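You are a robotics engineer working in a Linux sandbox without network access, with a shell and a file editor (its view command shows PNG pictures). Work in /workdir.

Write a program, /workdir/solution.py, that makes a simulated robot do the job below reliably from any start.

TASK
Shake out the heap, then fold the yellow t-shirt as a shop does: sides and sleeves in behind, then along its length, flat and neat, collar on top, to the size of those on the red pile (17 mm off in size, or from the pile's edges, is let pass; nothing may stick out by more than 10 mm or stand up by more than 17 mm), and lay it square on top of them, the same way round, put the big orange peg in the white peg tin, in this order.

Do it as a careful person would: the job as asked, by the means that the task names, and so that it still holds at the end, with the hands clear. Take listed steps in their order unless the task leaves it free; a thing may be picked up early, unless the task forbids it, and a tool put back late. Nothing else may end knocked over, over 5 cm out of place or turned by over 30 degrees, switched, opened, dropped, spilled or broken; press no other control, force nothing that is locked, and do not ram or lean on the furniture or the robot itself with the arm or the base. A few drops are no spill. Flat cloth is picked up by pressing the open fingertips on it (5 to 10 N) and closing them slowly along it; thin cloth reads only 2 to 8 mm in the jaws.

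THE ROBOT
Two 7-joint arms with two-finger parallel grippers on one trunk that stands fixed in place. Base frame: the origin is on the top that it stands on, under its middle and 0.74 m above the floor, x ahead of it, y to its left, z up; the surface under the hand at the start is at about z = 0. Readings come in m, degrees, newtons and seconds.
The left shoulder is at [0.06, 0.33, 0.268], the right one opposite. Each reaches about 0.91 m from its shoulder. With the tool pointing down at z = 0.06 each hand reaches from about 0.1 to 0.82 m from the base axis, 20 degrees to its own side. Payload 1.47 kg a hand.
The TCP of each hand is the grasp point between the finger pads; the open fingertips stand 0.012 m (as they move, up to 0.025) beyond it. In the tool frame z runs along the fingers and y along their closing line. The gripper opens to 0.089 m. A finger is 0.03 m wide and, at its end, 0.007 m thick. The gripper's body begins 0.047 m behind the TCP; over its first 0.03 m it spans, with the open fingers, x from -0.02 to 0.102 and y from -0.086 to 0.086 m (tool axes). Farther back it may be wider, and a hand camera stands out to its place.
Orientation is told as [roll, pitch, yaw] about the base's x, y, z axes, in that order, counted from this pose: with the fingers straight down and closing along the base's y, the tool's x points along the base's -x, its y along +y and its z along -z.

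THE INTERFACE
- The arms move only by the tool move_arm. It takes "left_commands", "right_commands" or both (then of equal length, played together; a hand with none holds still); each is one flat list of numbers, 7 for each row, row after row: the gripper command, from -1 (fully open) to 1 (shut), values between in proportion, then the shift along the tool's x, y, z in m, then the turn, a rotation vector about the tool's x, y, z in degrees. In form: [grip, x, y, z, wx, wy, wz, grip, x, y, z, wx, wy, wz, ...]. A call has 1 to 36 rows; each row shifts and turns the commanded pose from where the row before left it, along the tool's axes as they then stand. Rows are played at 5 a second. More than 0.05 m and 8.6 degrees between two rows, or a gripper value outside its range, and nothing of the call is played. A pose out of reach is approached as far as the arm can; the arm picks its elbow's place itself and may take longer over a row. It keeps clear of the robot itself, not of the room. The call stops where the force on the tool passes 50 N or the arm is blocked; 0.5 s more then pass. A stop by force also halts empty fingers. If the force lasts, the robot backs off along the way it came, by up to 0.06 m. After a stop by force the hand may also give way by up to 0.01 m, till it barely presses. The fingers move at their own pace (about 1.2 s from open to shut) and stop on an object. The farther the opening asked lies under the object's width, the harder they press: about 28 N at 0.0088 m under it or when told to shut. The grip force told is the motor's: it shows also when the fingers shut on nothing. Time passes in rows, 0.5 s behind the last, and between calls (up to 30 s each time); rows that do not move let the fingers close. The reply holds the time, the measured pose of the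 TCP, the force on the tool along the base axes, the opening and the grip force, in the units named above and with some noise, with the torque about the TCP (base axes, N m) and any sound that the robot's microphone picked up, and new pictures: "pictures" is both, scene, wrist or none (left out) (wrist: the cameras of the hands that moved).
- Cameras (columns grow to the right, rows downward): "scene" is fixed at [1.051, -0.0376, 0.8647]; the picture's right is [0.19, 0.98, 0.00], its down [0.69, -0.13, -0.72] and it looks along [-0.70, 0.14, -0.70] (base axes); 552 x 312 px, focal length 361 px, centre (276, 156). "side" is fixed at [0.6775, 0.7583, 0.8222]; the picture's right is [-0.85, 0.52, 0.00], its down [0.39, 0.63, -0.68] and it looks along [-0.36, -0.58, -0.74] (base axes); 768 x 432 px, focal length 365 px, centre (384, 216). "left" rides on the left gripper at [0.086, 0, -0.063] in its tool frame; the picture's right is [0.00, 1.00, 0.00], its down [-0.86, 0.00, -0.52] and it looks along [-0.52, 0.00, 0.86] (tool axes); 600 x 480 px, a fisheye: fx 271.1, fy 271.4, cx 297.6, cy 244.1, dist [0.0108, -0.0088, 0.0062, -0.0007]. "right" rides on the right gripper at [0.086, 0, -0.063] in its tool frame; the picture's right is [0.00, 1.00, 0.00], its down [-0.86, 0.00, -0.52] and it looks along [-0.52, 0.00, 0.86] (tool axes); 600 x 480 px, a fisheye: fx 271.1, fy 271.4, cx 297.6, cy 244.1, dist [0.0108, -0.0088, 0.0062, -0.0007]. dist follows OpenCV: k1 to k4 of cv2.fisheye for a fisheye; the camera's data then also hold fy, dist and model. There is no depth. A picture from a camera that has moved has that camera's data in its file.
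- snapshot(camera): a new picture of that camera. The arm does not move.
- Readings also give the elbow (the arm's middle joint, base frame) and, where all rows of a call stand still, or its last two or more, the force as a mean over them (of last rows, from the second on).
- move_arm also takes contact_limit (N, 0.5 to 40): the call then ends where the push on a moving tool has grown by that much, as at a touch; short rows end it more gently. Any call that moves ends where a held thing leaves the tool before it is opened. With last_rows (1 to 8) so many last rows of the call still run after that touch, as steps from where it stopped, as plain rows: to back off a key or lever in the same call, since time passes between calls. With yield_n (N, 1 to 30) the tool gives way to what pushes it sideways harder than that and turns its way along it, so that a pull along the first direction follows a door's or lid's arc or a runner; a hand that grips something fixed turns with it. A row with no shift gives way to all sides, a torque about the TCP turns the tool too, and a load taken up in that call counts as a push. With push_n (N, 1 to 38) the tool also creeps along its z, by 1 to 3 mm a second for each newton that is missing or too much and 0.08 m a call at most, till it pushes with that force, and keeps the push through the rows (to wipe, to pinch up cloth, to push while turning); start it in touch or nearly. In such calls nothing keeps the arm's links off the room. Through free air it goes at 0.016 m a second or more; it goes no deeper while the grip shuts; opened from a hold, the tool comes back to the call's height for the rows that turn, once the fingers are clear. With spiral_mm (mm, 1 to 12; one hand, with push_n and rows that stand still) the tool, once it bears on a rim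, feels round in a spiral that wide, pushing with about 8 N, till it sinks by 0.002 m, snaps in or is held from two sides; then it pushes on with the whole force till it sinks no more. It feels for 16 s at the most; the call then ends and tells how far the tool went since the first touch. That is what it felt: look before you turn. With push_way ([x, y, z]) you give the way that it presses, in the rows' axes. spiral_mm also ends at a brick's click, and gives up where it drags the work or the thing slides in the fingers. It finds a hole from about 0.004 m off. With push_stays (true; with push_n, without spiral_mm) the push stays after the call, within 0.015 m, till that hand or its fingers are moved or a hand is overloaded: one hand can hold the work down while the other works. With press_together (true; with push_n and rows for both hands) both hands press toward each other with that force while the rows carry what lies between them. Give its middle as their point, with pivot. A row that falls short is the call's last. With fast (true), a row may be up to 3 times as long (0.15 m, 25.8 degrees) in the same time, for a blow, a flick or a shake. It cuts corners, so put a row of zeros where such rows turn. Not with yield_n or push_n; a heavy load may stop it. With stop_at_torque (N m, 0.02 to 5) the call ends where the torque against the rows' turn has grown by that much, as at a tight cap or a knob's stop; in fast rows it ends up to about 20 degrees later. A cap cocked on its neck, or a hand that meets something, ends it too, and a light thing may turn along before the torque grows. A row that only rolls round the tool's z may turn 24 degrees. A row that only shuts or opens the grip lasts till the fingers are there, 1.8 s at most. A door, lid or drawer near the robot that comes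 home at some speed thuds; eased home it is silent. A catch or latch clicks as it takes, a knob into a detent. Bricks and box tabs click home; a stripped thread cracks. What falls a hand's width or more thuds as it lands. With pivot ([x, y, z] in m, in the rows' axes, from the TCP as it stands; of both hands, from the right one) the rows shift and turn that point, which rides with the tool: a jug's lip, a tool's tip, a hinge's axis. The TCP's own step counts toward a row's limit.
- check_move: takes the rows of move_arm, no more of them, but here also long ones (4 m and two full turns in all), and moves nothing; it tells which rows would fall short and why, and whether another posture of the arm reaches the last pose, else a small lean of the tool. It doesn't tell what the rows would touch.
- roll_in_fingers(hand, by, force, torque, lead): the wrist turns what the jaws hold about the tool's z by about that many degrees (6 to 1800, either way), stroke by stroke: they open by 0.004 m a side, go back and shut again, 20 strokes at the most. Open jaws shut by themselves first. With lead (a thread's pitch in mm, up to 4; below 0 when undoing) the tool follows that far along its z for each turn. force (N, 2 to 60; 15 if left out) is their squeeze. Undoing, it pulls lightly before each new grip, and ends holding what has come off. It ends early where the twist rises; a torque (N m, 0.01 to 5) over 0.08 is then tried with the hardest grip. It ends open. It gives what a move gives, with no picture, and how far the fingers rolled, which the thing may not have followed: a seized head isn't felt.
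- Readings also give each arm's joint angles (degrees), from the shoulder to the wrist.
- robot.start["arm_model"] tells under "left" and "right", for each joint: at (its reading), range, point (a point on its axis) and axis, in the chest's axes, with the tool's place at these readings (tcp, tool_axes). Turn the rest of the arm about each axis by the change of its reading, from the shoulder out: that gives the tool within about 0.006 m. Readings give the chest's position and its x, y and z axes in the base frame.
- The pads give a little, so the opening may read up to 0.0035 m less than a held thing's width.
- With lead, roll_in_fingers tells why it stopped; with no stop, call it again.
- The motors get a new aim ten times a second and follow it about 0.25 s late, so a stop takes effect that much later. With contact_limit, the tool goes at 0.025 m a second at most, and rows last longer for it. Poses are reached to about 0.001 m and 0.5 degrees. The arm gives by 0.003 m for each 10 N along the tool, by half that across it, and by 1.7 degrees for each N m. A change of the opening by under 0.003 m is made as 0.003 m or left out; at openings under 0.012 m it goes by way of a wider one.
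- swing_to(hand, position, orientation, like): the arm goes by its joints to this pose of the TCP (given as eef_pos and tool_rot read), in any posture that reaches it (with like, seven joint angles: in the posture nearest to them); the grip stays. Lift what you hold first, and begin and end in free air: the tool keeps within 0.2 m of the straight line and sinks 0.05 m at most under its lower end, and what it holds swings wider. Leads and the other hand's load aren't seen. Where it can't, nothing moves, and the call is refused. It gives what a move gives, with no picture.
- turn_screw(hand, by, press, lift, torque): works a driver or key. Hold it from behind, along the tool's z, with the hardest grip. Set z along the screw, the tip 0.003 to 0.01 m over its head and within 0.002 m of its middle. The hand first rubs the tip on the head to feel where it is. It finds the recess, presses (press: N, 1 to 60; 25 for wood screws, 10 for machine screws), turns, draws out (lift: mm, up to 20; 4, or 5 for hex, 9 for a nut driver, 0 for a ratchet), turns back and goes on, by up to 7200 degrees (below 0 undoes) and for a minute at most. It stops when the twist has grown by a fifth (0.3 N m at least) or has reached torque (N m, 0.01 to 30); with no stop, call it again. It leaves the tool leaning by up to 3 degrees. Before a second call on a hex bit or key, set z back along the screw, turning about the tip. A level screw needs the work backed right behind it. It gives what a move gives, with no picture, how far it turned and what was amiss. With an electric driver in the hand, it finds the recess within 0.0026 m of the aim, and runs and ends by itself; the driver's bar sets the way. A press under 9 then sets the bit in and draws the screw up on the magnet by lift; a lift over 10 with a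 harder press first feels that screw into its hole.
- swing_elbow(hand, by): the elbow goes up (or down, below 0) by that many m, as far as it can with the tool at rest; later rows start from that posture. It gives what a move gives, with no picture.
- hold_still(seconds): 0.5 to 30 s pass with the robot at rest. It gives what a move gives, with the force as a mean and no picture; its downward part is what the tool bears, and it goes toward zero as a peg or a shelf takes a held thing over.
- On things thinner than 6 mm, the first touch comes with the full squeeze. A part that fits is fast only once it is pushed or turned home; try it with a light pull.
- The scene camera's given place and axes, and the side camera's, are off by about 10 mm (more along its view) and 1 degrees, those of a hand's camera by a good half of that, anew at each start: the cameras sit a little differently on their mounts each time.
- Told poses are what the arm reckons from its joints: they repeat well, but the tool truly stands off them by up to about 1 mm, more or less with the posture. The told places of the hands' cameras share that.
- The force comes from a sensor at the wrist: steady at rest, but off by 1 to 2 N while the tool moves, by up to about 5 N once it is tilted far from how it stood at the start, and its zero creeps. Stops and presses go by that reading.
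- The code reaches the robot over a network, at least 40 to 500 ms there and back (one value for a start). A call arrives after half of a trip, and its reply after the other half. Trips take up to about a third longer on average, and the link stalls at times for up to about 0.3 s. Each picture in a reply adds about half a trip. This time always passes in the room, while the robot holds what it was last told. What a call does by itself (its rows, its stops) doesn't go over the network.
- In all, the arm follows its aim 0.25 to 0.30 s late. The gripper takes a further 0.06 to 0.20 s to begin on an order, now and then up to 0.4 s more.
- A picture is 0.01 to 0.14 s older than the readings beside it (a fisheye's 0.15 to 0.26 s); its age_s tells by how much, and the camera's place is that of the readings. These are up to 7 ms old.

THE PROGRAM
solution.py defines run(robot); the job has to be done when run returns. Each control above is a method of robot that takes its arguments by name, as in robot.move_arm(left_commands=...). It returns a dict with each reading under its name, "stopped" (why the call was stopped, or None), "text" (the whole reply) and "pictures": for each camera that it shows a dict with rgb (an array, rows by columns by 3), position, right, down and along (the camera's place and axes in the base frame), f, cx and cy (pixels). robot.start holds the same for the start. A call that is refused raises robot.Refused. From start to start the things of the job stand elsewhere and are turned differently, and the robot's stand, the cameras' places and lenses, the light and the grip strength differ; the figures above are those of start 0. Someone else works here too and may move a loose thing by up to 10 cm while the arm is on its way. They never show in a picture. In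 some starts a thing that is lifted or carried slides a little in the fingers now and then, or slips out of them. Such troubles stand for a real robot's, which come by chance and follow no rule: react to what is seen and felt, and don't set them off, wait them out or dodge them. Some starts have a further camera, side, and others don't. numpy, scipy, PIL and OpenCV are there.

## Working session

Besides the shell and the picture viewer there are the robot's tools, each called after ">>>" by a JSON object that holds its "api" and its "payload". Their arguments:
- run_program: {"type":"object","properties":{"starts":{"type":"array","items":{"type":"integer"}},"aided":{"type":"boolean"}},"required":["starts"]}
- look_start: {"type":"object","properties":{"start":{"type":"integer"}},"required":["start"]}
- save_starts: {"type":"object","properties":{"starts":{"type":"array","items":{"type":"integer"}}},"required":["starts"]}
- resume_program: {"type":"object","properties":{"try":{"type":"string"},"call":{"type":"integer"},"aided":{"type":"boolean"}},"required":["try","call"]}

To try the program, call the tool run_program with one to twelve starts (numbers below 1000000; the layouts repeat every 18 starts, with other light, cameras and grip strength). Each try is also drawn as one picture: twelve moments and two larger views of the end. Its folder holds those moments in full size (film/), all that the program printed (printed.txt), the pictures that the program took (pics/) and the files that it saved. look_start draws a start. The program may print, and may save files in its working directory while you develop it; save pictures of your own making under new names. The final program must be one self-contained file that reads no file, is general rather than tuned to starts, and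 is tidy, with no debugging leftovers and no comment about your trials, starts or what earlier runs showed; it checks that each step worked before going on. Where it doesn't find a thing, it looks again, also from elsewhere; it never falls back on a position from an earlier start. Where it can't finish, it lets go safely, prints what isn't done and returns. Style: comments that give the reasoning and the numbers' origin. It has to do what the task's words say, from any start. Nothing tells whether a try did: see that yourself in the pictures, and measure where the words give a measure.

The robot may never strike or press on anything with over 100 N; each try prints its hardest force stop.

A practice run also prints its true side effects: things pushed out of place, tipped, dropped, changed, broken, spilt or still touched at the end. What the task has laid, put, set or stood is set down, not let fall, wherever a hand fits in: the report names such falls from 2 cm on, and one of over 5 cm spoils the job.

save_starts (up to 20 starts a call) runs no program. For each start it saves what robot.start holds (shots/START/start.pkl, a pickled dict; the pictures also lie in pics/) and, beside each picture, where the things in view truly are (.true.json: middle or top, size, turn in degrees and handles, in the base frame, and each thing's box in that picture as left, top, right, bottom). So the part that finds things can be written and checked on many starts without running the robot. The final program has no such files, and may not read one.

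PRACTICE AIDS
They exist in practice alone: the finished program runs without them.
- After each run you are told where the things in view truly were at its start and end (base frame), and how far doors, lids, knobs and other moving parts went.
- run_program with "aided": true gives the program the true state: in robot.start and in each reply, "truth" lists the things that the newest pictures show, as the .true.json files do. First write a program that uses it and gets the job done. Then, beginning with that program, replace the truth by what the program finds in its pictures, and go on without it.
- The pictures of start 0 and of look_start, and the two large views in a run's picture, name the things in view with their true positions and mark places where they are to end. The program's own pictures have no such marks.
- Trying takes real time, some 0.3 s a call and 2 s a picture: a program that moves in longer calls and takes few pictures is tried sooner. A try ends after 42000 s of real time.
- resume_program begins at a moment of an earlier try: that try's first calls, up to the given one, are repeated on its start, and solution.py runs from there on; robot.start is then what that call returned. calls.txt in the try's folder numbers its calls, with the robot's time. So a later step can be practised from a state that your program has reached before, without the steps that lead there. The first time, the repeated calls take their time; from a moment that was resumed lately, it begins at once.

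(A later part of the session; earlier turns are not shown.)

>>> {"api": "run_program", "payload": {"starts": [0,1,2,3,4,5,6,8,9,10,14,17], "aided": true}}

```text
start 0: the program ran to its end; ended at 197 s after 79 calls; force stops 0; side effects: none; picture: runs/019_start0/film.png
truly, at the start (base frame, m): yellow t-shirt middle [0.572, 0.541, 0.032], its own corners (two of the hem, then the upper outer ends) [[0.494, 0.527, 0.001], [0.565, 0.544, 0.001], [0.633, 0.45, 0.001], [0.508, 0.611, 0.001]], the middle of its top edge [0.658, 0.529, 0.005], 20% lying open; big orange peg middle [0.241, -0.28, 0.008], turned 5.0 degrees; white peg tin top [0.376, -0.403, 0.004], turned 172.0 degrees; folded red t-shirt middle [0.24, 0.526, 0.031], turned -110.0 degrees; folded red t-shirt middle [0.236, 0.533, 0.01], turned -112.0 degrees; teal swim shorts middle [0.545, -0.371, 0.031], its own corners (two of the hem, then the upper outer ends) [[0.502, -0.339, 0.001], [0.531, -0.451, 0.001], [0.578, -0.413, 0.004], [0.599, -0.378, 0.001]], the middle of its top edge [0.655, -0.394, 0.02], 24% lying open; white peg tin middle [0.376, -0.403, 0.03], turned -98.0 degrees
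truly, at the end (base frame, m): yellow t-shirt middle [0.527, 0.538, 0.021], its own corners (two of the hem, then the upper outer ends) [[0.433, 0.553, 0.002], [0.497, 0.527, 0.001], [0.634, 0.45, 0.001], [0.506, 0.614, 0.001]], the middle of its top edge [0.66, 0.529, 0.006], 27% lying open; big orange peg middle [0.241, -0.28, 0.008], turned 5.0 degrees; white peg tin top [0.376, -0.403, 0.004], turned 172.0 degrees; folded red t-shirt middle [0.247, 0.527, 0.031], turned -108.0 degrees; folded red t-shirt middle [0.246, 0.532, 0.01], turned -108.0 degrees; white peg tin middle [0.376, -0.403, 0.03], turned -98.0 degrees; teal swim shorts middle [0.545, -0.371, 0.031], its own corners (two of the hem, then the upper outer ends) [[0.502, -0.339, 0.001], [0.531, -0.451, 0.001], [0.578, -0.413, 0.004], [0.599, -0.378, 0.001]], the middle of its top edge [0.655, -0.394, 0.02], 24% lying open; folded blue swim shorts middle [0.524, 0.214, -0.177], turned -89.0 degrees; folded blue swim shorts middle [0.508, 0.214, -0.193], turned -91.0 degrees
0.240 0.527 -18.6 | 0.240 0.526 -20 / 0.236 0.533 -22
0.239 0.527 -18.7 | 0.240 0.526 -20 / 0.236 0.533 -22
0.390 0.476 -17.0 | 0.391 0.475 -18 / 0.390 0.481 -20
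0.362 0.262 -0.5 | 0.364 0.262 -2 / 0.362 0.259 -3
0.362 0.262 -0.7 | 0.364 0.262 -2 / 0.362 0.259 -3
0.363 0.493 -15.8 | 0.364 0.492 -17 / 0.363 0.496 -17
0.247 0.528 -16.8 | 0.247 0.527 -18 / 0.246 0.532 -18
0.247 0.528 -16.8 | 0.247 0.527 -18 / 0.246 0.532 -18
0.247 0.528 -16.8 | 0.247 0.527 -18 / 0.246 0.532 -18
0.247 0.528 -16.8 | 0.247 0.527 -18 / 0.246 0.532 -18
  ~~~~~~~~~~~^^^^^^^^^^^^^^^^^^^
  File "solution.py", line 1017, in move_pile
    raise Setback("the pile does not go where it is pushed")
<run_path>.Setback: the pile does not go where it is pushed

real 986 calls 79

start 1: the program ran to its end; ended at 105 s after 37 calls; force stops 0; side effects: none; picture: runs/019_start1/film.png
truly, at the start (base frame, m): yellow t-shirt middle [0.58, 0.581, 0.032], its own corners (two of the hem, then the upper outer ends) [[0.502, 0.573, 0.001], [0.574, 0.585, 0.001], [0.635, 0.486, 0.001], [0.521, 0.655, 0.001]], the middle of its top edge [0.665, 0.563, 0.005], 20% lying open; big orange peg middle [0.297, -0.254, 0.008], turned -26.0 degrees; white peg tin top [0.372, -0.382, 0.004], turned -163.0 degrees; folded red t-shirt middle [0.329, 0.521, 0.031], turned -66.0 degrees; white peg tin middle [0.372, -0.382, 0.03], turned -73.0 degrees; folded red t-shirt middle [0.321, 0.523, 0.01], turned -68.0 degrees
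truly, at the end (base frame, m): yellow t-shirt middle [0.58, 0.581, 0.032], its own corners (two of the hem, then the upper outer ends) [[0.502, 0.573, 0.001], [0.574, 0.585, 0.001], [0.635, 0.486, 0.001], [0.521, 0.655, 0.001]], the middle of its top edge [0.665, 0.563, 0.005], 20% lying open; big orange peg middle [0.297, -0.254, 0.008], turned -26.0 degrees; white peg tin top [0.372, -0.382, 0.004], turned -163.0 degrees; folded red t-shirt middle [0.318, 0.503, 0.031], turned -63.0 degrees; folded red t-shirt middle [0.306, 0.501, 0.01], turned -63.0 degrees; white peg tin middle [0.372, -0.382, 0.03], turned -73.0 degrees; teal swim shorts middle [0.595, -0.37, 0.031], its own corners (two of the hem, then the upper outer ends) [[0.552, -0.339, 0.001], [0.582, -0.451, 0.001], [0.628, -0.412, 0.004], [0.649, -0.378, 0.001]], the middle of its top edge [0.705, -0.394, 0.02], 24% lying open
0.326 0.520 25.3 | 0.329 0.521 24 / 0.321 0.523 22
0.326 0.520 25.4 | 0.329 0.521 24 / 0.321 0.523 22
0.368 0.262 1.0 | 0.370 0.262 0 / 0.361 0.260 -3
0.368 0.262 1.2 | 0.370 0.262 0 / 0.361 0.260 -3
0.316 0.502 28.1 | 0.318 0.503 27 / 0.306 0.501 27
~~~~~~~~~~~~~~~~~~~~~~~~~~~~~~~~~~^^
  File "solution.py", line 225, in play
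    raise Setback(reply["stopped"] or "a hand fell short of its place")
<run_path>.Setback: a hand fell short of its place

real 361 calls 37

start 2: the program ran to its end; ended at 169 s after 75 calls; force stops 0; side effects: none; picture: runs/019_start2/film.png
truly, at the start (base frame, m): yellow t-shirt middle [0.523, 0.472, 0.032], its own corners (two of the hem, then the upper outer ends) [[0.444, 0.482, 0.001], [0.517, 0.477, 0.001], [0.553, 0.366, 0.001], [0.483, 0.558, 0.001]], the middle of its top edge [0.601, 0.435, 0.005], 21% lying open; big orange peg middle [0.212, -0.23, 0.008], turned 10.0 degrees; white peg tin top [0.324, -0.349, 0.004], turned 161.0 degrees; orange hand towel middle [0.74, 0.152, 0.573], its own corners [[0.736, 0.301, 0.428], [0.722, 0.008, 0.423], [0.743, 0.004, 0.432], [0.748, 0.301, 0.427]], 5% lying open
truly, at the end (base frame, m): yellow t-shirt middle [0.527, 0.465, 0.032], its own corners (two of the hem, then the upper outer ends) [[0.457, 0.455, 0.001], [0.525, 0.471, 0.001], [0.563, 0.364, 0.001], [0.472, 0.538, 0.001]], the middle of its top edge [0.605, 0.436, 0.005], 20% lying open; big orange peg middle [0.212, -0.23, 0.008], turned 10.0 degrees; white peg tin top [0.324, -0.349, 0.004], turned 161.0 degrees; folded red t-shirt middle [0.213, 0.543, 0.031], turned -81.0 degrees; folded red t-shirt middle [0.209, 0.546, 0.01], turned -81.0 degrees; white peg tin middle [0.324, -0.349, 0.03], turned -109.0 degrees; teal swim shorts middle [0.495, -0.371, 0.031], its own corners (two of the hem, then the upper outer ends) [[0.452, -0.339, 0.001], [0.481, -0.451, 0.001], [0.528, -0.413, 0.004], [0.549, -0.378, 0.001]], the middle of its top edge [0.605, -0.394, 0.02], 24% lying open
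0.206 0.546 9.3 | 0.206 0.546 8 / 0.199 0.551 6
0.206 0.546 9.2 | 0.206 0.546 8 / 0.199 0.551 6
0.329 0.566 11.0 | 0.328 0.567 10 / 0.326 0.572 7
0.349 0.260 -0.2 | 0.348 0.260 -1 / 0.348 0.258 -3
0.348 0.259 -0.1 | 0.348 0.260 -1 / 0.348 0.258 -3
0.277 0.544 11.2 | 0.278 0.545 11 / 0.273 0.548 10
0.214 0.542 10.4 | 0.213 0.543 9 / 0.209 0.546 9
0.213 0.542 10.2 | 0.213 0.543 9 / 0.209 0.546 9
0.213 0.542 10.2 | 0.213 0.543 9 / 0.209 0.546 9
0.213 0.543 10.2 | 0.213 0.543 9 / 0.209 0.546 9
  ~~~~~~~~~~~^^^^^^^^^^^^^^^^^^^
  File "solution.py", line 1017, in move_pile
    raise Setback("the pile does not go where it is pushed")
<run_path>.Setback: the pile does not go where it is pushed

real 689 calls 75

start 3: the program ran to its end; ended at 173 s after 68 calls; force stops 0; side effects: none; picture: runs/019_start3/film.png
truly, at the start (base frame, m): yellow t-shirt middle [0.621, 0.594, 0.032], its own corners (two of the hem, then the upper outer ends) [[0.541, 0.592, 0.001], [0.614, 0.598, 0.001], [0.667, 0.494, 0.001], [0.568, 0.673, 0.001]], the middle of its top edge [0.704, 0.568, 0.005], 21% lying open; big orange peg middle [0.297, -0.214, 0.008], turned 7.0 degrees; white peg tin top [0.399, -0.333, 0.004], turned -173.0 degrees; folded red t-shirt middle [0.335, 0.575, 0.031], turned -90.0 degrees; folded red t-shirt middle [0.329, 0.58, 0.01], turned -93.0 degrees; white peg tin middle [0.399, -0.333, 0.03], turned -83.0 degrees; teal swim shorts middle [0.595, -0.321, 0.031], its own corners (two of the hem, then the upper outer ends) [[0.552, -0.289, 0.001], [0.581, -0.401, 0.001], [0.628, -0.363, 0.004], [0.649, -0.329, 0.001]], the middle of its top edge [0.705, -0.344, 0.02], 24% lying open
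truly, at the end (base frame, m): yellow t-shirt middle [0.621, 0.594, 0.032], its own corners (two of the hem, then the upper outer ends) [[0.541, 0.592, 0.001], [0.614, 0.598, 0.001], [0.667, 0.494, 0.001], [0.568, 0.673, 0.001]], the middle of its top edge [0.704, 0.568, 0.005], 21% lying open; big orange peg middle [0.297, -0.214, 0.008], turned 7.0 degrees; white peg tin top [0.399, -0.333, 0.004], turned -173.0 degrees; folded red t-shirt middle [0.34, 0.565, 0.031], turned -88.0 degrees; folded red t-shirt middle [0.333, 0.569, 0.01], turned -89.0 degrees; white peg tin middle [0.399, -0.333, 0.03], turned -83.0 degrees; teal swim shorts middle [0.595, -0.321, 0.031], its own corners (two of the hem, then the upper outer ends) [[0.552, -0.289, 0.001], [0.581, -0.401, 0.001], [0.628, -0.363, 0.004], [0.649, -0.329, 0.001]], the middle of its top edge [0.705, -0.344, 0.02], 24% lying open
0.334 0.574 0.3 | 0.335 0.575 0 / 0.329 0.580 -3
0.334 0.574 0.3 | 0.335 0.575 0 / 0.329 0.580 -3
0.350 0.275 -1.1 | 0.351 0.276 -2 / 0.346 0.273 -3
0.350 0.275 -0.6 | 0.351 0.276 -2 / 0.346 0.273 -3
0.339 0.564 2.2 | 0.340 0.565 2 / 0.334 0.569 1
0.339 0.565 2.3 | 0.340 0.565 2 / 0.334 0.569 1
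0.339 0.564 2.3 | 0.340 0.565 2 / 0.334 0.569 1
0.339 0.565 2.4 | 0.340 0.565 2 / 0.334 0.569 1
0.339 0.564 2.3 | 0.340 0.565 2 / 0.334 0.569 1
  ~~~~~~~~~~~^^^^^^^^^^^^^^^^^^^
  File "solution.py", line 1017, in move_pile
    raise Setback("the pile does not go where it is pushed")
<run_path>.Setback: the pile does not go where it is pushed

real 546 calls 68

start 4: the program ran to its end; ended at 66 s after 26 calls; force stops 0; side effects: ws tee pile was pushed out of place; picture: runs/019_start4/film.png
truly, at the start (base frame, m): yellow t-shirt middle [0.595, 0.464, 0.032], its own corners (two of the hem, then the upper outer ends) [[0.517, 0.479, 0.001], [0.59, 0.469, 0.001], [0.619, 0.356, 0.001], [0.561, 0.552, 0.001]], the middle of its top edge [0.671, 0.422, 0.005], 20% lying open; big orange peg middle [0.309, -0.285, 0.008], turned -2.0 degrees; white peg tin top [0.42, -0.354, 0.004], turned -151.0 degrees; white peg tin middle [0.42, -0.354, 0.03], turned -61.0 degrees; folded red t-shirt middle [0.304, 0.53, 0.031], turned -102.0 degrees; folded red t-shirt middle [0.299, 0.537, 0.01], turned -105.0 degrees
truly, at the end (base frame, m): yellow t-shirt middle [0.595, 0.464, 0.032], its own corners (two of the hem, then the upper outer ends) [[0.517, 0.479, 0.001], [0.59, 0.469, 0.001], [0.619, 0.356, 0.001], [0.561, 0.552, 0.001]], the middle of its top edge [0.671, 0.422, 0.005], 20% lying open; big orange peg middle [0.309, -0.285, 0.008], turned -2.0 degrees; white peg tin top [0.42, -0.354, 0.004], turned -151.0 degrees; folded red t-shirt middle [0.321, 0.264, 0.031], turned -93.0 degrees; folded red t-shirt middle [0.319, 0.26, 0.01], turned -94.0 degrees; white peg tin middle [0.42, -0.354, 0.03], turned -61.0 degrees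; teal swim shorts middle [0.595, -0.371, 0.031], its own corners (two of the hem, then the upper outer ends) [[0.552, -0.339, 0.001], [0.581, -0.451, 0.001], [0.628, -0.413, 0.004], [0.649, -0.379, 0.001]], the middle of its top edge [0.705, -0.394, 0.02], 24% lying open
0.303 0.530 -11.1 | 0.304 0.530 -12 / 0.299 0.537 -15
0.303 0.530 -11.1 | 0.304 0.530 -12 / 0.299 0.537 -15
0.320 0.264 -1.8 | 0.321 0.264 -3 / 0.319 0.260 -4
~~~~~~~~~~~~~~~~~~~~~~~~~~~~~~~~~~^^
  File "solution.py", line 225, in play
    raise Setback(reply["stopped"] or "a hand fell short of its place")
<run_path>.Setback: a hand fell short of its place

real 227 calls 26

start 5: the program ran to its end; ended at 173 s after 62 calls; force stops 3, the hardest at 50 N; side effects: none; picture: runs/019_start5/film.png
truly, at the start (base frame, m): yellow t-shirt middle [0.596, 0.315, 0.032], its own corners (two of the hem, then the upper outer ends) [[0.518, 0.305, 0.001], [0.589, 0.318, 0.001], [0.653, 0.221, 0.001], [0.536, 0.388, 0.001]], the middle of its top edge [0.682, 0.299, 0.005], 21% lying open; big orange peg middle [0.311, -0.439, 0.008], turned 1.0 degrees; white peg tin top [0.341, -0.543, 0.004], turned 21.0 degrees
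truly, at the end (base frame, m): yellow t-shirt middle [0.596, 0.315, 0.032], its own corners (two of the hem, then the upper outer ends) [[0.518, 0.305, 0.001], [0.589, 0.318, 0.001], [0.653, 0.221, 0.001], [0.536, 0.388, 0.001]], the middle of its top edge [0.682, 0.299, 0.005], 21% lying open; big orange peg middle [0.311, -0.439, 0.008], turned 1.0 degrees; white peg tin top [0.341, -0.543, 0.004], turned 21.0 degrees; white peg tin middle [0.341, -0.543, 0.03], turned 111.0 degrees; beach basket middle [0.24, -0.49, -0.172], turned -90.0 degrees
collar90 0 1:[0, 0] 0.5:[0, 0] 0:[0, 0] -0.5:row 13 (left 
collar70 0 1:[0, 0] 0.5:[0, 0] 0:[0, 0] -0.5:row 13 (right
collar90 -0.14 1:[0, 0] 0.5:[0, 0] 0:[0, 0] -0.5:[0, 0] -1:[0, 6] -2:row 14 (right
collar70 -0.14 1:[0, 0] 0.5:[0, 0] 0:[0, 0] -0.5:[0, 0] -1:[0, 0] -2:[6, 3]
real 474 calls 62

start 6: the program ran to its end; ended at 177 s after 68 calls; force stops 0; side effects: none; picture: runs/019_start6/film.png
truly, at the start (base frame, m): yellow t-shirt middle [0.579, 0.568, 0.032], its own corners (two of the hem, then the upper outer ends) [[0.5, 0.558, 0.001], [0.572, 0.571, 0.001], [0.635, 0.473, 0.001], [0.519, 0.641, 0.001]], the middle of its top edge [0.664, 0.551, 0.005], 21% lying open; big orange peg middle [0.312, -0.164, 0.008], turned -1.0 degrees; white peg tin top [0.39, -0.268, 0.004], turned 177.0 degrees; white peg tin middle [0.39, -0.268, 0.03], turned -93.0 degrees; teal swim shorts middle [0.595, -0.271, 0.031], its own corners (two of the hem, then the upper outer ends) [[0.552, -0.239, 0.001], [0.581, -0.351, 0.001], [0.628, -0.313, 0.004], [0.649, -0.279, 0.001]], the middle of its top edge [0.705, -0.294, 0.02], 24% lying open
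truly, at the end (base frame, m): yellow t-shirt middle [0.579, 0.568, 0.032], its own corners (two of the hem, then the upper outer ends) [[0.5, 0.558, 0.001], [0.572, 0.571, 0.001], [0.635, 0.473, 0.001], [0.519, 0.641, 0.001]], the middle of its top edge [0.664, 0.551, 0.005], 21% lying open; big orange peg middle [0.312, -0.164, 0.008], turned -1.0 degrees; white peg tin top [0.39, -0.268, 0.004], turned 177.0 degrees; folded red t-shirt middle [0.36, 0.649, 0.031], turned -91.0 degrees; folded red t-shirt middle [0.354, 0.654, 0.01], turned -91.0 degrees; white peg tin middle [0.39, -0.268, 0.03], turned -93.0 degrees; teal swim shorts middle [0.595, -0.271, 0.031], its own corners (two of the hem, then the upper outer ends) [[0.552, -0.239, 0.001], [0.581, -0.351, 0.001], [0.628, -0.313, 0.004], [0.649, -0.279, 0.001]], the middle of its top edge [0.705, -0.294, 0.02], 24% lying open; folded blue swim shorts middle [0.574, 0.314, -0.177], turned -89.0 degrees
0.357 0.659 -1.4 | 0.359 0.661 -2 / 0.353 0.667 -5
0.358 0.660 -1.4 | 0.359 0.661 -2 / 0.353 0.667 -5
0.354 0.328 -1.4 | 0.356 0.330 -3 / 0.352 0.326 -4
0.355 0.328 -1.5 | 0.356 0.330 -3 / 0.352 0.326 -4
0.359 0.648 0.2 | 0.360 0.648 -1 / 0.354 0.652 -1
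0.359 0.649 0.3 | 0.360 0.648 -1 / 0.354 0.653 -1
0.359 0.649 -0.0 | 0.360 0.649 -1 / 0.354 0.653 -1
0.359 0.649 0.2 | 0.360 0.649 -1 / 0.354 0.653 -1
0.359 0.650 0.5 | 0.360 0.649 -1 / 0.354 0.654 -1
  ~~~~~~~~~~~^^^^^^^^^^^^^^^^^^^
  File "solution.py", line 1017, in move_pile
    raise Setback("the pile does not go where it is pushed")
<run_path>.Setback: the pile does not go where it is pushed

real 624 calls 68

start 8: the program ran to its end; ended at 168 s after 73 calls; force stops 0; side effects: none; picture: runs/019_start8/film.png
truly, at the start (base frame, m): yellow t-shirt middle [0.582, 0.424, 0.032], its own corners (two of the hem, then the upper outer ends) [[0.502, 0.422, 0.001], [0.575, 0.428, 0.001], [0.627, 0.324, 0.001], [0.529, 0.503, 0.001]], the middle of its top edge [0.664, 0.398, 0.005], 21% lying open; big orange peg middle [0.311, -0.376, 0.008], turned 3.0 degrees; white peg tin top [0.398, -0.558, 0.004], turned -179.0 degrees; folded red t-shirt middle [0.35, 0.328, 0.031], turned -106.0 degrees; folded red t-shirt middle [0.346, 0.335, 0.01], turned -108.0 degrees; white peg tin middle [0.398, -0.558, 0.03], turned -89.0 degrees
truly, at the end (base frame, m): yellow t-shirt middle [0.582, 0.424, 0.032], its own corners (two of the hem, then the upper outer ends) [[0.502, 0.422, 0.001], [0.575, 0.428, 0.001], [0.627, 0.324, 0.001], [0.529, 0.503, 0.001]], the middle of its top edge [0.664, 0.398, 0.005], 21% lying open; big orange peg middle [0.311, -0.376, 0.008], turned 3.0 degrees; white peg tin top [0.398, -0.558, 0.004], turned -179.0 degrees; white peg tin middle [0.398, -0.558, 0.03], turned -89.0 degrees; folded red t-shirt middle [0.35, 0.328, 0.031], turned -106.0 degrees; folded red t-shirt middle [0.346, 0.335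, 0.01], turned -108.0 degrees
fold 0 1:[0, 0] 0.5:[-1, 0] 0:[-1, 0] -0.5:[-1, 0] -1:[0, 0] -2:[-1, 0]
level 0 1:[0, 0] 0.5:[0, 0] 0:[1, 0] -0.5:row 14 (left 
fold -0.14 1:[-1, 0] 0.5:[-1, 0] 0:[0, 0] -0.5:[-1, 0] -1:[-1, -1] -2:[-1, 0]
level -0.14 1:[0, 0] 0.5:[0, 0] 0:[0, 0] -0.5:[0, 3] -1:[4, 4] -2:row 14 (right
real 465 calls 73

start 9: the program ran to its end; ended at 185 s after 66 calls; force stops 0; side effects: none; picture: runs/019_start9/film.png
truly, at the start (base frame, m): yellow t-shirt middle [0.605, 0.409, 0.032], its own corners (two of the hem, then the upper outer ends) [[0.526, 0.404, 0.001], [0.598, 0.413, 0.001], [0.655, 0.311, 0.001], [0.55, 0.486, 0.001]], the middle of its top edge [0.689, 0.387, 0.005], 21% lying open; big orange peg middle [0.301, -0.406, 0.008], turned -10.0 degrees; white peg tin top [0.366, -0.536, 0.004], turned 156.0 degrees; folded red t-shirt middle [0.294, 0.398, 0.031], turned -77.0 degrees; folded red t-shirt middle [0.287, 0.402, 0.01], turned -80.0 degrees; white peg tin middle [0.366, -0.536, 0.03], turned -114.0 degrees; teal swim shorts middle [0.595, -0.521, 0.031], its own corners (two of the hem, then the upper outer ends) [[0.552, -0.489, 0.001], [0.581, -0.601, 0.001], [0.628, -0.563, 0.004], [0.648, -0.529, 0.001]], the middle of its top edge [0.705, -0.544, 0.02], 24% lying open
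truly, at the end (base frame, m): yellow t-shirt middle [0.605, 0.409, 0.032], its own corners (two of the hem, then the upper outer ends) [[0.526, 0.404, 0.001], [0.598, 0.413, 0.001], [0.655, 0.311, 0.001], [0.55, 0.486, 0.001]], the middle of its top edge [0.689, 0.387, 0.005], 21% lying open; big orange peg middle [0.301, -0.406, 0.008], turned -10.0 degrees; white peg tin top [0.366, -0.536, 0.004], turned 156.0 degrees; white peg tin middle [0.366, -0.536, 0.03], turned -114.0 degrees; sun cream bottle middle [0.44, -0.45, -0.147], turned -90.0 degrees; folded blue swim shorts middle [0.573, 0.064, -0.177], turned -89.0 degrees; teal swim shorts middle [0.595, -0.521, 0.031], its own corners (two of the hem, then the upper outer ends) [[0.552, -0.489, 0.001], [0.581, -0.601, 0.001], [0.628, -0.563, 0.004], [0.648, -0.529, 0.001]], the middle of its top edge [0.705, -0.544, 0.02], 24% lying open; folded blue swim shorts middle [0.558, 0.063, -0.193], turned -91.0 degrees
sideL 0 0:[0, 4] -0.5:[0, 1] -1:[0, 0] -2:[2, 5]
sideR 0.13 0:[0, -1] -0.5:[0, 0] -1:[1, 0] -2:[3, 4]
sideL -0.14 0:[0, 3] -0.5:[0, 0] -1:[0, 5] -2:[0, 4]
sideR -0.010000000000000009 0:[0, 0] -0.5:[0, 1] -1:[0, 7] -2:[0, 7]
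real 499 calls 66

start 10: the program ran to its end; ended at 180 s after 72 calls; force stops 0; side effects: ws tee pile was pushed out of place; picture: runs/019_start10/film.png
truly, at the start (base frame, m): yellow t-shirt middle [0.442, 0.661, 0.032], its own corners (two of the hem, then the upper outer ends) [[0.364, 0.646, 0.001], [0.435, 0.663, 0.001], [0.503, 0.569, 0.001], [0.378, 0.73, 0.001]], the middle of its top edge [0.528, 0.649, 0.005], 20% lying open; big orange peg middle [0.155, -0.18, 0.008], turned -3.0 degrees; white peg tin top [0.266, -0.276, 0.004], turned 161.0 degrees; folded red t-shirt middle [0.167, 0.646, 0.031], turned -90.0 degrees; folded red t-shirt middle [0.161, 0.651, 0.01], turned -92.0 degrees; teal swim shorts middle [0.445, -0.27, 0.031], its own corners (two of the hem, then the upper outer ends) [[0.402, -0.239, 0.001], [0.432, -0.351, 0.001], [0.478, -0.312, 0.004], [0.499, -0.278, 0.001]], the middle of its top edge [0.555, -0.294, 0.02], 24% lying open; white peg tin middle [0.266, -0.276, 0.03], turned -109.0 degrees; orange hand towel middle [0.69, 0.253, 0.573], its own corners [[0.686, 0.402, 0.428], [0.672, 0.108, 0.423], [0.693, 0.104, 0.432], [0.698, 0.401, 0.427]], 5% lying open
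truly, at the end (base frame, m): yellow t-shirt middle [0.531, 0.662, 0.025], its own corners (two of the hem, then the upper outer ends) [[0.47, 0.642, 0.002], [0.535, 0.661, 0.002], [0.559, 0.551, 0.001], [0.479, 0.732, 0.001]], the middle of its top edge [0.607, 0.632, -0.008], 20% lying open; big orange peg middle [0.155, -0.18, 0.008], turned -3.0 degrees; white peg tin top [0.266, -0.276, 0.004], turned 161.0 degrees; folded red t-shirt middle [0.321, 0.634, 0.031], turned -90.0 degrees; folded red t-shirt middle [0.321, 0.638, 0.01], turned -90.0 degrees; teal swim shorts middle [0.445, -0.27, 0.031], its own corners (two of the hem, then the upper outer ends) [[0.402, -0.239, 0.001], [0.432, -0.351, 0.001], [0.478, -0.312, 0.004], [0.499, -0.278, 0.001]], the middle of its top edge [0.555, -0.294, 0.02], 24% lying open; white peg tin middle [0.266, -0.276, 0.03], turned -109.0 degrees
0.166 0.648 -0.4 | 0.167 0.646 0 / 0.161 0.651 -2
0.165 0.647 -0.1 | 0.167 0.646 0 / 0.161 0.651 -2
0.353 0.645 0.7 | 0.354 0.644 1 / 0.353 0.649 -1
0.354 0.322 -2.8 | 0.355 0.322 -3 / 0.355 0.318 -3
0.354 0.321 -2.9 | 0.355 0.322 -3 / 0.355 0.318 -3
0.320 0.632 -0.6 | 0.321 0.634 0 / 0.321 0.638 0
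0.320 0.633 -0.2 | 0.321 0.634 0 / 0.321 0.638 0
0.320 0.633 -0.3 | 0.321 0.634 0 / 0.321 0.638 0
0.321 0.633 -0.6 | 0.321 0.634 0 / 0.321 0.638 0
0.321 0.633 -0.5 | 0.321 0.634 0 / 0.321 0.638 0
  ~~~~~~~~~~~^^^^^^^^^^^^^^^^^^^
  File "solution.py", line 1017, in move_pile
    raise Setback("the pile does not go where it is pushed")
<run_path>.Setback: the pile does not go where it is pushed

real 1051 calls 72

start 14: the program ran to its end; ended at 66 s after 28 calls; force stops 0; side effects: ws tee pile was pushed out of place; picture: runs/019_start14/film.png
truly, at the start (base frame, m): yellow t-shirt middle [0.526, 0.562, 0.032], its own corners (two of the hem, then the upper outer ends) [[0.447, 0.559, 0.001], [0.519, 0.566, 0.001], [0.574, 0.463, 0.001], [0.472, 0.64, 0.001]], the middle of its top edge [0.61, 0.538, 0.005], 21% lying open; big orange peg middle [0.201, -0.185, 0.008], turned -3.0 degrees; white peg tin top [0.3, -0.32, 0.004], turned -145.0 degrees; folded red t-shirt middle [0.24, 0.601, 0.031], turned -82.0 degrees; folded red t-shirt middle [0.233, 0.606, 0.01], turned -85.0 degrees; teal swim shorts middle [0.495, -0.32, 0.031], its own corners (two of the hem, then the upper outer ends) [[0.452, -0.289, 0.001], [0.482, -0.401, 0.001], [0.528, -0.362, 0.004], [0.549, -0.328, 0.001]], the middle of its top edge [0.605, -0.344, 0.02], 24% lying open; white peg tin middle [0.3, -0.32, 0.03], turned -55.0 degrees
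truly, at the end (base frame, m): yellow t-shirt middle [0.526, 0.562, 0.032], its own corners (two of the hem, then the upper outer ends) [[0.447, 0.559, 0.001], [0.519, 0.566, 0.001], [0.574, 0.463, 0.001], [0.472, 0.64, 0.001]], the middle of its top edge [0.61, 0.538, 0.005], 21% lying open; big orange peg middle [0.201, -0.185, 0.008], turned -3.0 degrees; white peg tin top [0.3, -0.32, 0.004], turned -145.0 degrees; folded red t-shirt middle [0.309, 0.305, 0.031], turned -93.0 degrees; folded red t-shirt middle [0.305, 0.302, 0.01], turned -93.0 degrees; white peg tin middle [0.3, -0.32, 0.03], turned -55.0 degrees; teal swim shorts middle [0.495, -0.32, 0.031], its own corners (two of the hem, then the upper outer ends) [[0.452, -0.289, 0.001], [0.482, -0.401, 0.001], [0.528, -0.362, 0.004], [0.549, -0.328, 0.001]], the middle of its top edge [0.605, -0.344, 0.02], 24% lying open
0.239 0.601 8.4 | 0.240 0.601 8 / 0.233 0.606 5
0.239 0.601 8.7 | 0.240 0.601 8 / 0.233 0.606 5
0.309 0.305 -1.1 | 0.309 0.305 -3 / 0.305 0.302 -3
~~~~~~~~~~~~~~~~~~~~~~~~~~~~~~~~~~^^
  File "solution.py", line 225, in play
    raise Setback(reply["stopped"] or "a hand fell short of its place")
<run_path>.Setback: a hand fell short of its place

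real 229 calls 28

start 17: the program ran to its end; ended at 161 s after 68 calls; force stops 0; side effects: none; picture: runs/019_start17/film.png
truly, at the start (base frame, m): yellow t-shirt middle [0.557, 0.663, 0.032], its own corners (two of the hem, then the upper outer ends) [[0.479, 0.651, 0.001], [0.55, 0.666, 0.001], [0.616, 0.57, 0.001], [0.495, 0.734, 0.001]], the middle of its top edge [0.643, 0.649, 0.005], 20% lying open; big orange peg middle [0.257, -0.135, 0.008], turned -9.0 degrees; white peg tin top [0.315, -0.302, 0.004], turned -172.0 degrees; folded red t-shirt middle [0.289, 0.621, 0.031], turned -61.0 degrees; folded red t-shirt middle [0.281, 0.623, 0.01], turned -64.0 degrees; teal swim shorts middle [0.545, -0.271, 0.031], its own corners (two of the hem, then the upper outer ends) [[0.502, -0.239, 0.001], [0.531, -0.351, 0.001], [0.578, -0.313, 0.004], [0.599, -0.278, 0.001]], the middle of its top edge [0.655, -0.294, 0.02], 24% lying open
truly, at the end (base frame, m): yellow t-shirt middle [0.557, 0.663, 0.032], its own corners (two of the hem, then the upper outer ends) [[0.479, 0.651, 0.001], [0.55, 0.666, 0.001], [0.616, 0.57, 0.001], [0.495, 0.734, 0.001]], the middle of its top edge [0.643, 0.649, 0.005], 20% lying open; big orange peg middle [0.257, -0.135, 0.008], turned -9.0 degrees; white peg tin top [0.315, -0.302, 0.004], turned -172.0 degrees; folded red t-shirt middle [0.295, 0.616, 0.031], turned -61.0 degrees; folded red t-shirt middle [0.284, 0.614, 0.01], turned -61.0 degrees; white peg tin middle [0.315, -0.302, 0.03], turned -82.0 degrees; teal swim shorts middle [0.545, -0.271, 0.031], its own corners (two of the hem, then the upper outer ends) [[0.502, -0.239, 0.001], [0.531, -0.351, 0.001], [0.578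, -0.313, 0.004], [0.599, -0.278, 0.001]], the middle of its top edge [0.655, -0.294, 0.02], 24% lying open; folded blue swim shorts middle [0.524, 0.314, -0.177], turned -89.0 degrees
0.290 0.621 29.2 | 0.289 0.621 29 / 0.281 0.623 26
0.290 0.621 29.5 | 0.289 0.621 29 / 0.281 0.623 26
0.355 0.358 0.1 | 0.354 0.359 -1 / 0.347 0.357 -3
0.355 0.358 -0.1 | 0.354 0.359 -1 / 0.347 0.357 -3
0.285 0.603 31.4 | 0.286 0.604 31 / 0.274 0.602 31
0.298 0.612 29.5 | 0.298 0.613 29 / 0.287 0.611 29
0.296 0.614 29.9 | 0.296 0.615 29 / 0.285 0.614 29
0.295 0.615 30.0 | 0.295 0.616 29 / 0.284 0.614 29
0.296 0.615 30.1 | 0.295 0.616 29 / 0.284 0.614 29
  ~~~~~~~~~~~^^^^^^^^^^^^^^^^^^^
  File "solution.py", line 1017, in move_pile
    raise Setback("the pile does not go where it is pushed")
<run_path>.Setback: the pile does not go where it is pushed

real 481 calls 68
```

```bash
cd /workdir; for s in 1 4 14; do echo == $s; grep -v "Y corners" runs/019_start$s/log.txt | grep -B14 -m1 Traceback | cut -c1-260; done; echo; grep -v "Y corners" runs/019_start2/log.txt | grep -A2 "push" | cut -c1-200 | head -60
```

```text
== 1
      l [0.383 0.401 0.115] yaw -65 lean [-6. 13.] F [0.0, 0.2, -0.1] o 0.0889 q [30, -18, -32, 147, -27, 57, -49]
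#33 move_ search/views_of t=96.4 (+5.2) real 16 
      l [0.327 0.497 0.262] yaw 90 lean [-0. 22.] F [0.0, 0.4, -0.8] o 0.0889 q [-8, -41, -6, 145, -27, 72, 86]
#34 move_ search/views_of t=99.2 (+2.8) real 9 
      l [0.356 0.429 0.219] yaw 90 lean [-0. 30.] F [0.0, 0.1, -0.5] o 0.0889 q [-5, -34, 8, 149, -28, 68, 103]
   KEEP 5 ['find_pile'] (array([0.314, 0.501]), np.float64(0.0353))
   PACKET [0.316 0.502] collar az 28.1  0.174 x 0.216 out 0.002
#35 snaps find/truth t=99.2 (+0.0) real 4 
      > taken
#36 move_ move_pile/push t=102.8 (+3.6) real 8 
      l [0.257 0.43  0.163] yaw 156 lean [ 8. 17.] F [0.1, 0.0, -0.9] o 0.0889 q [-16, -72, 6, 175, -10, 66, 146]
#37 move_ move_pile/push t=104.7 (+1.9) real 6 
      l [0.218 0.43  0.142] yaw 183 lean [ 9. 11.] F [-0.3, 0.1, -0.4] o 0.0889 q [-8, -93, -15, 181, -25, 81, 175]
      > left hand out of reach, approached as far as the arm can: row 4 (row 4: joint 4, 7 at its end (1 is at the shoulder); short by 0.006 m and 3.0 degrees)
Traceback (most recent call last):
== 4
      l [0.344 0.231 0.259] yaw 90 lean [-0. 22.] F [0.0, 0.3, -0.4] o 0.0887 q [42, -25, -6, 132, -20, 87, 130]
#22 move_ search/views_of t=56.4 (+1.6) real 6 
      l [0.374 0.162 0.22 ] yaw 90 lean [ 0. 30.] F [-0.1, 0.3, -0.3] o 0.0887 q [44, -5, 0, 121, -21, 86, 139]
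   KEEP 3 ['find_pile'] (array([0.318, 0.264]), np.float64(0.0343))
   PACKET [0.32  0.264] collar az -1.8  0.173 x 0.210 out 0.002
#23 snaps find/truth t=56.4 (+0.0) real 3 
      > taken
#24 move_ move_pile/push t=60.0 (+3.6) real 8 
      l [0.298 0.201 0.184] yaw -9 lean [ 5. 19.] F [0.0, 0.4, 0.1] o 0.0887 q [57, -32, -11, 149, -24, 75, 48]
#25 move_ move_pile/push t=63.1 (+3.1) real 9 
      l [0.223 0.24  0.147] yaw -108 lean [11.  8.] F [0.0, 0.5, 0.2] o 0.0887 q [74, -75, -23, 172, -35, 86, -36]
#26 move_ move_pile/push t=66.0 (+2.9) real 8 
      l [0.188 0.258 0.131] yaw -154 lean [12.  3.] F [0.0, 0.4, 0.4] o 0.0887 q [110, -116, -33, 176, -47, 125, -54]
      > left hand out of reach, approached as far as the arm can: row 7 (row 7: the arm would meet the robot's body; short by 0.007 m and 8.0 degrees)
Traceback (most recent call last):
== 14
      l [0.341 0.274 0.259] yaw 90 lean [-0. 22.] F [-0.3, 0.1, 0.2] o 0.0888 q [42, -31, -10, 136, -23, 87, 127]
#24 move_ search/views_of t=57.7 (+1.6) real 6 
      l [0.372 0.204 0.22 ] yaw 90 lean [ 0. 30.] F [-0.5, 0.1, 0.1] o 0.0888 q [44, -11, -4, 128, -24, 84, 137]
   KEEP 3 ['find_pile'] (array([0.306, 0.305]), np.float64(0.0347))
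   PACKET [0.309 0.305] collar az -1.1  0.173 x 0.212 out 0.002
#25 snaps find/truth t=57.7 (+0.0) real 3 
      > taken
#26 move_ move_pile/push t=61.4 (+3.7) real 9 
      l [0.289 0.244 0.182] yaw -14 lean [ 6. 19.] F [-0.3, -0.2, 0.1] o 0.0888 q [60, -43, -18, 155, -29, 79, 43]
#27 move_ move_pile/push t=64.5 (+3.1) real 9 
      l [0.212 0.28  0.148] yaw -110 lean [11.  8.] F [0.1, -0.3, 0.0] o 0.0888 q [77, -94, -26, 174, -39, 103, -38]
#28 move_ move_pile/push t=66.2 (+1.7) real 5 
      l [0.206 0.283 0.145] yaw -118 lean [11.  7.] F [0.2, -0.1, 0.1] o 0.0888 q [112, -115, -33, 171, -47, 131, -19]
      > left hand out of reach, approached as far as the arm can: row 2 (row 2: the arm would meet the robot's body; short by 0.008 m and 8.0 degrees)
Traceback (most recent call last):

#18 move_ move_pile/push t=45.6 (+2.3) real 7 
      l [0.138 0.497 0.158] yaw 151 lean [ 9. 13.] F [-0.1, 0.6, 0.2] o 0.0888 q [-28, -107, -31, 178, -38, 95, 120]
#19 move_ move_pile/push t=47.6 (+2.0) real 6 
      l [0.054 0.522 0.06 ] yaw 189 lean [15.  2.] F [0.4, 0.6, -0.4] o 0.0888 q [-58, -92, -75, 175, -63, 85, 126]
#20 move_ move_pile/push t=51.0 (+3.4) real 9 
      l [ 0.054  0.522 -0.004] yaw 189 lean [15. -2.] F [0.1, -0.3, 2.0] o 0.0888 q [-51, -84, -94, 173, -79, 78, 129]
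#21 move_ move_pile/push t=54.6 (+3.6) real 50 
      l [0.187 0.542 0.115] yaw 189 lean [15.  2.] F [0.3, 0.2, -0.2] o 0.0888 q [-12, -92, -63, 169, -60, 82, 167]
#22 move_ search/views_of t=58.2 (+3.6) real 12 
--
#26 move_ move_pile/push t=63.4 (+2.4) real 6 
      l [0.303 0.697 0.059] yaw 101 lean [  3. -15.] F [0.7, 0.0, 0.2] o 0.0888 q [55, -38, -111, 120, -29, 60, 62]
#27 move_ move_pile/push t=66.5 (+3.1) real 9 
      l [ 0.302  0.698 -0.004] yaw 101 lean [  3. -15.] F [0.4, 0.2, -0.1] o 0.0888 q [62, -44, -120, 121, -36, 53, 65]
#28 move_ move_pile/push t=69.5 (+3.0) real 112 
      l [ 0.347  0.478 -0.005] yaw 94 lean [  1. -14.] F [0.6, 0.6, 0.0] o 0.0888 q [61, -32, -103, 151, -35, 36, 83]
#29 move_ move_pile/push t=72.3 (+2.8) real 45 
      l [0.36  0.379 0.114] yaw 90 lean [  0. -14.] F [0.3, 0.0, -0.2] o 0.0888 q [43, -43, -62, 153, -28, 57, 97]
#30 move_ search/views_of t=74.3 (+2.0) real 7 
--
#36 move_ move_pile/push t=82.1 (+3.2) real 8 
      l [0.361 0.146 0.166] yaw -8 lean [-0. 22.] F [-0.5, 0.3, -0.1] o 0.0888 q [57, -8, -14, 131, -18, 73, 43]
#37 move_ move_pile/push t=85.1 (+3.0) real 7 
      l [0.349 0.126 0.06 ] yaw -90 lean [ 0. 15.] F [-0.2, -0.2, 0.2] o 0.0888 q [64, 0, -22, 142, -15, 49, -37]
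#38 move_ move_pile/push t=88.3 (+3.2) real 5 
      l [ 0.347  0.125 -0.005] yaw -90 lean [ 0. 15.] F [-0.4, 0.0, -0.3] o 0.0888 q [63, 11, -21, 144, -12, 36, -38]
#39 move_ move_pile/push t=91.1 (+2.8) real 7 
      l [ 0.306  0.326 -0.005] yaw -85 lean [-1. 15.] F [0.5, -0.5, 0.1] o 0.0888 q [46, -12, -41, 168, -45, 32, -38]
#40 move_ move_pile/push t=93.9 (+2.8) real 8 
      l [0.271 0.423 0.115] yaw -81 lean [-2. 15.] F [0.5, 0.3, -0.1] o 0.0888 q [24, -55, -34, 168, -44, 72, -58]
#41 move_ search/views_of t=99.1 (+5.2) real 14 
--
#45 move_ move_pile/push t=104.9 (+3.4) real 6 
      l [0.429 0.574 0.059] yaw 11 lean [-15.  -3.] F [0.6, -0.1, 0.1] o 0.0888 q [-10, 19, -22, 118, 2, 59, -22]
#46 move_ move_pile/push t=108.0 (+3.1) real 17 
      l [ 0.428  0.573 -0.004] yaw 11 lean [-15.  -3.] F [0.1, -0.2, 0.0] o 0.0888 q [-12, 27, -20, 120, 5, 50, -24]
#47 move_ move_pile/push t=110.8 (+2.8) real 16 
      l [0.353 0.571 0.116] yaw 9 lean [-15.  -2.] F [0.0, -0.1, 0.2] o 0.0888 q [-10, 1, -25, 130, -7, 63, -22]
#48 move_ search/views_of t=114.0 (+3.2) real 8 
--
#52 move_ move_pile/push t=119.8 (+3.3) real 6 
      l [0.364 0.57  0.059] yaw 11 lean [-15.  -3.] F [-0.5, -0.2, -0.2] o 0.0888 q [-7, 10, -28, 131, -2, 54, -23]
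#53 move_ move_pile/push t=122.9 (+3.1) real 7 
      l [ 0.366  0.571 -0.004] yaw 11 lean [-15.  -3.] F [-0.1, -0.1, 0.7] o 0.0888 q [-9, 19, -26, 132, 3, 44, -27]
#54 move_ move_pile/push t=125.3 (+2.4) real 5 
      l [0.354 0.567 0.116] yaw 9 lean [-14.  -2.] F [0.3, 0.4, -0.1] o 0.0888 q [-6, 0, -28, 130, -7, 63, -22]
#55 move_ search/views_of t=128.4 (+3.1) real 8 
--
#59 move_ move_pile/push t=134.2 (+3.3) real 5 
      l [0.364 0.57  0.06 ] yaw 10 lean [-15.  -3.] F [0.2, -0.3, 0.5] o 0.0888 q [-4, 10, -31, 131, -2, 54, -24]
#60 move_ move_pile/push t=137.4 (+3.2) real 6 
      l [ 0.365  0.57  -0.004] yaw 10 lean [-15.  -3.] F [0.7, -0.1, 0.0] o 0.0888 q [-7, 20, -28, 132, 4, 44, -28]
#61 move_ move_pile/push t=139.6 (+2.2) real 5 
      l [0.352 0.567 0.116] yaw 9 lean [-14.  -2.] F [-0.3, 0.0, 0.7] o 0.0888 q [-4, 0, -31, 131, -7, 62, -22]
#62 move_ search/views_of t=142.8 (+3.2) real 8 
--
#66 move_ move_pile/push t=148.6 (+3.3) real 6 
      l [0.364 0.571 0.06 ] yaw 10 lean [-15.  -2.] F [0.0, 0.1, 0.0] o 0.0888 q [-1, 10, -34, 131, -1, 54, -24]
#67 move_ move_pile/push t=151.8 (+3.2) real 7 
      l [ 0.364  0.569 -0.004] yaw 10 lean [-15.  -3.] F [0.8, -0.7, 0.2] o 0.0888 q [-4, 20, -31, 132, 6, 44, -29]
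```

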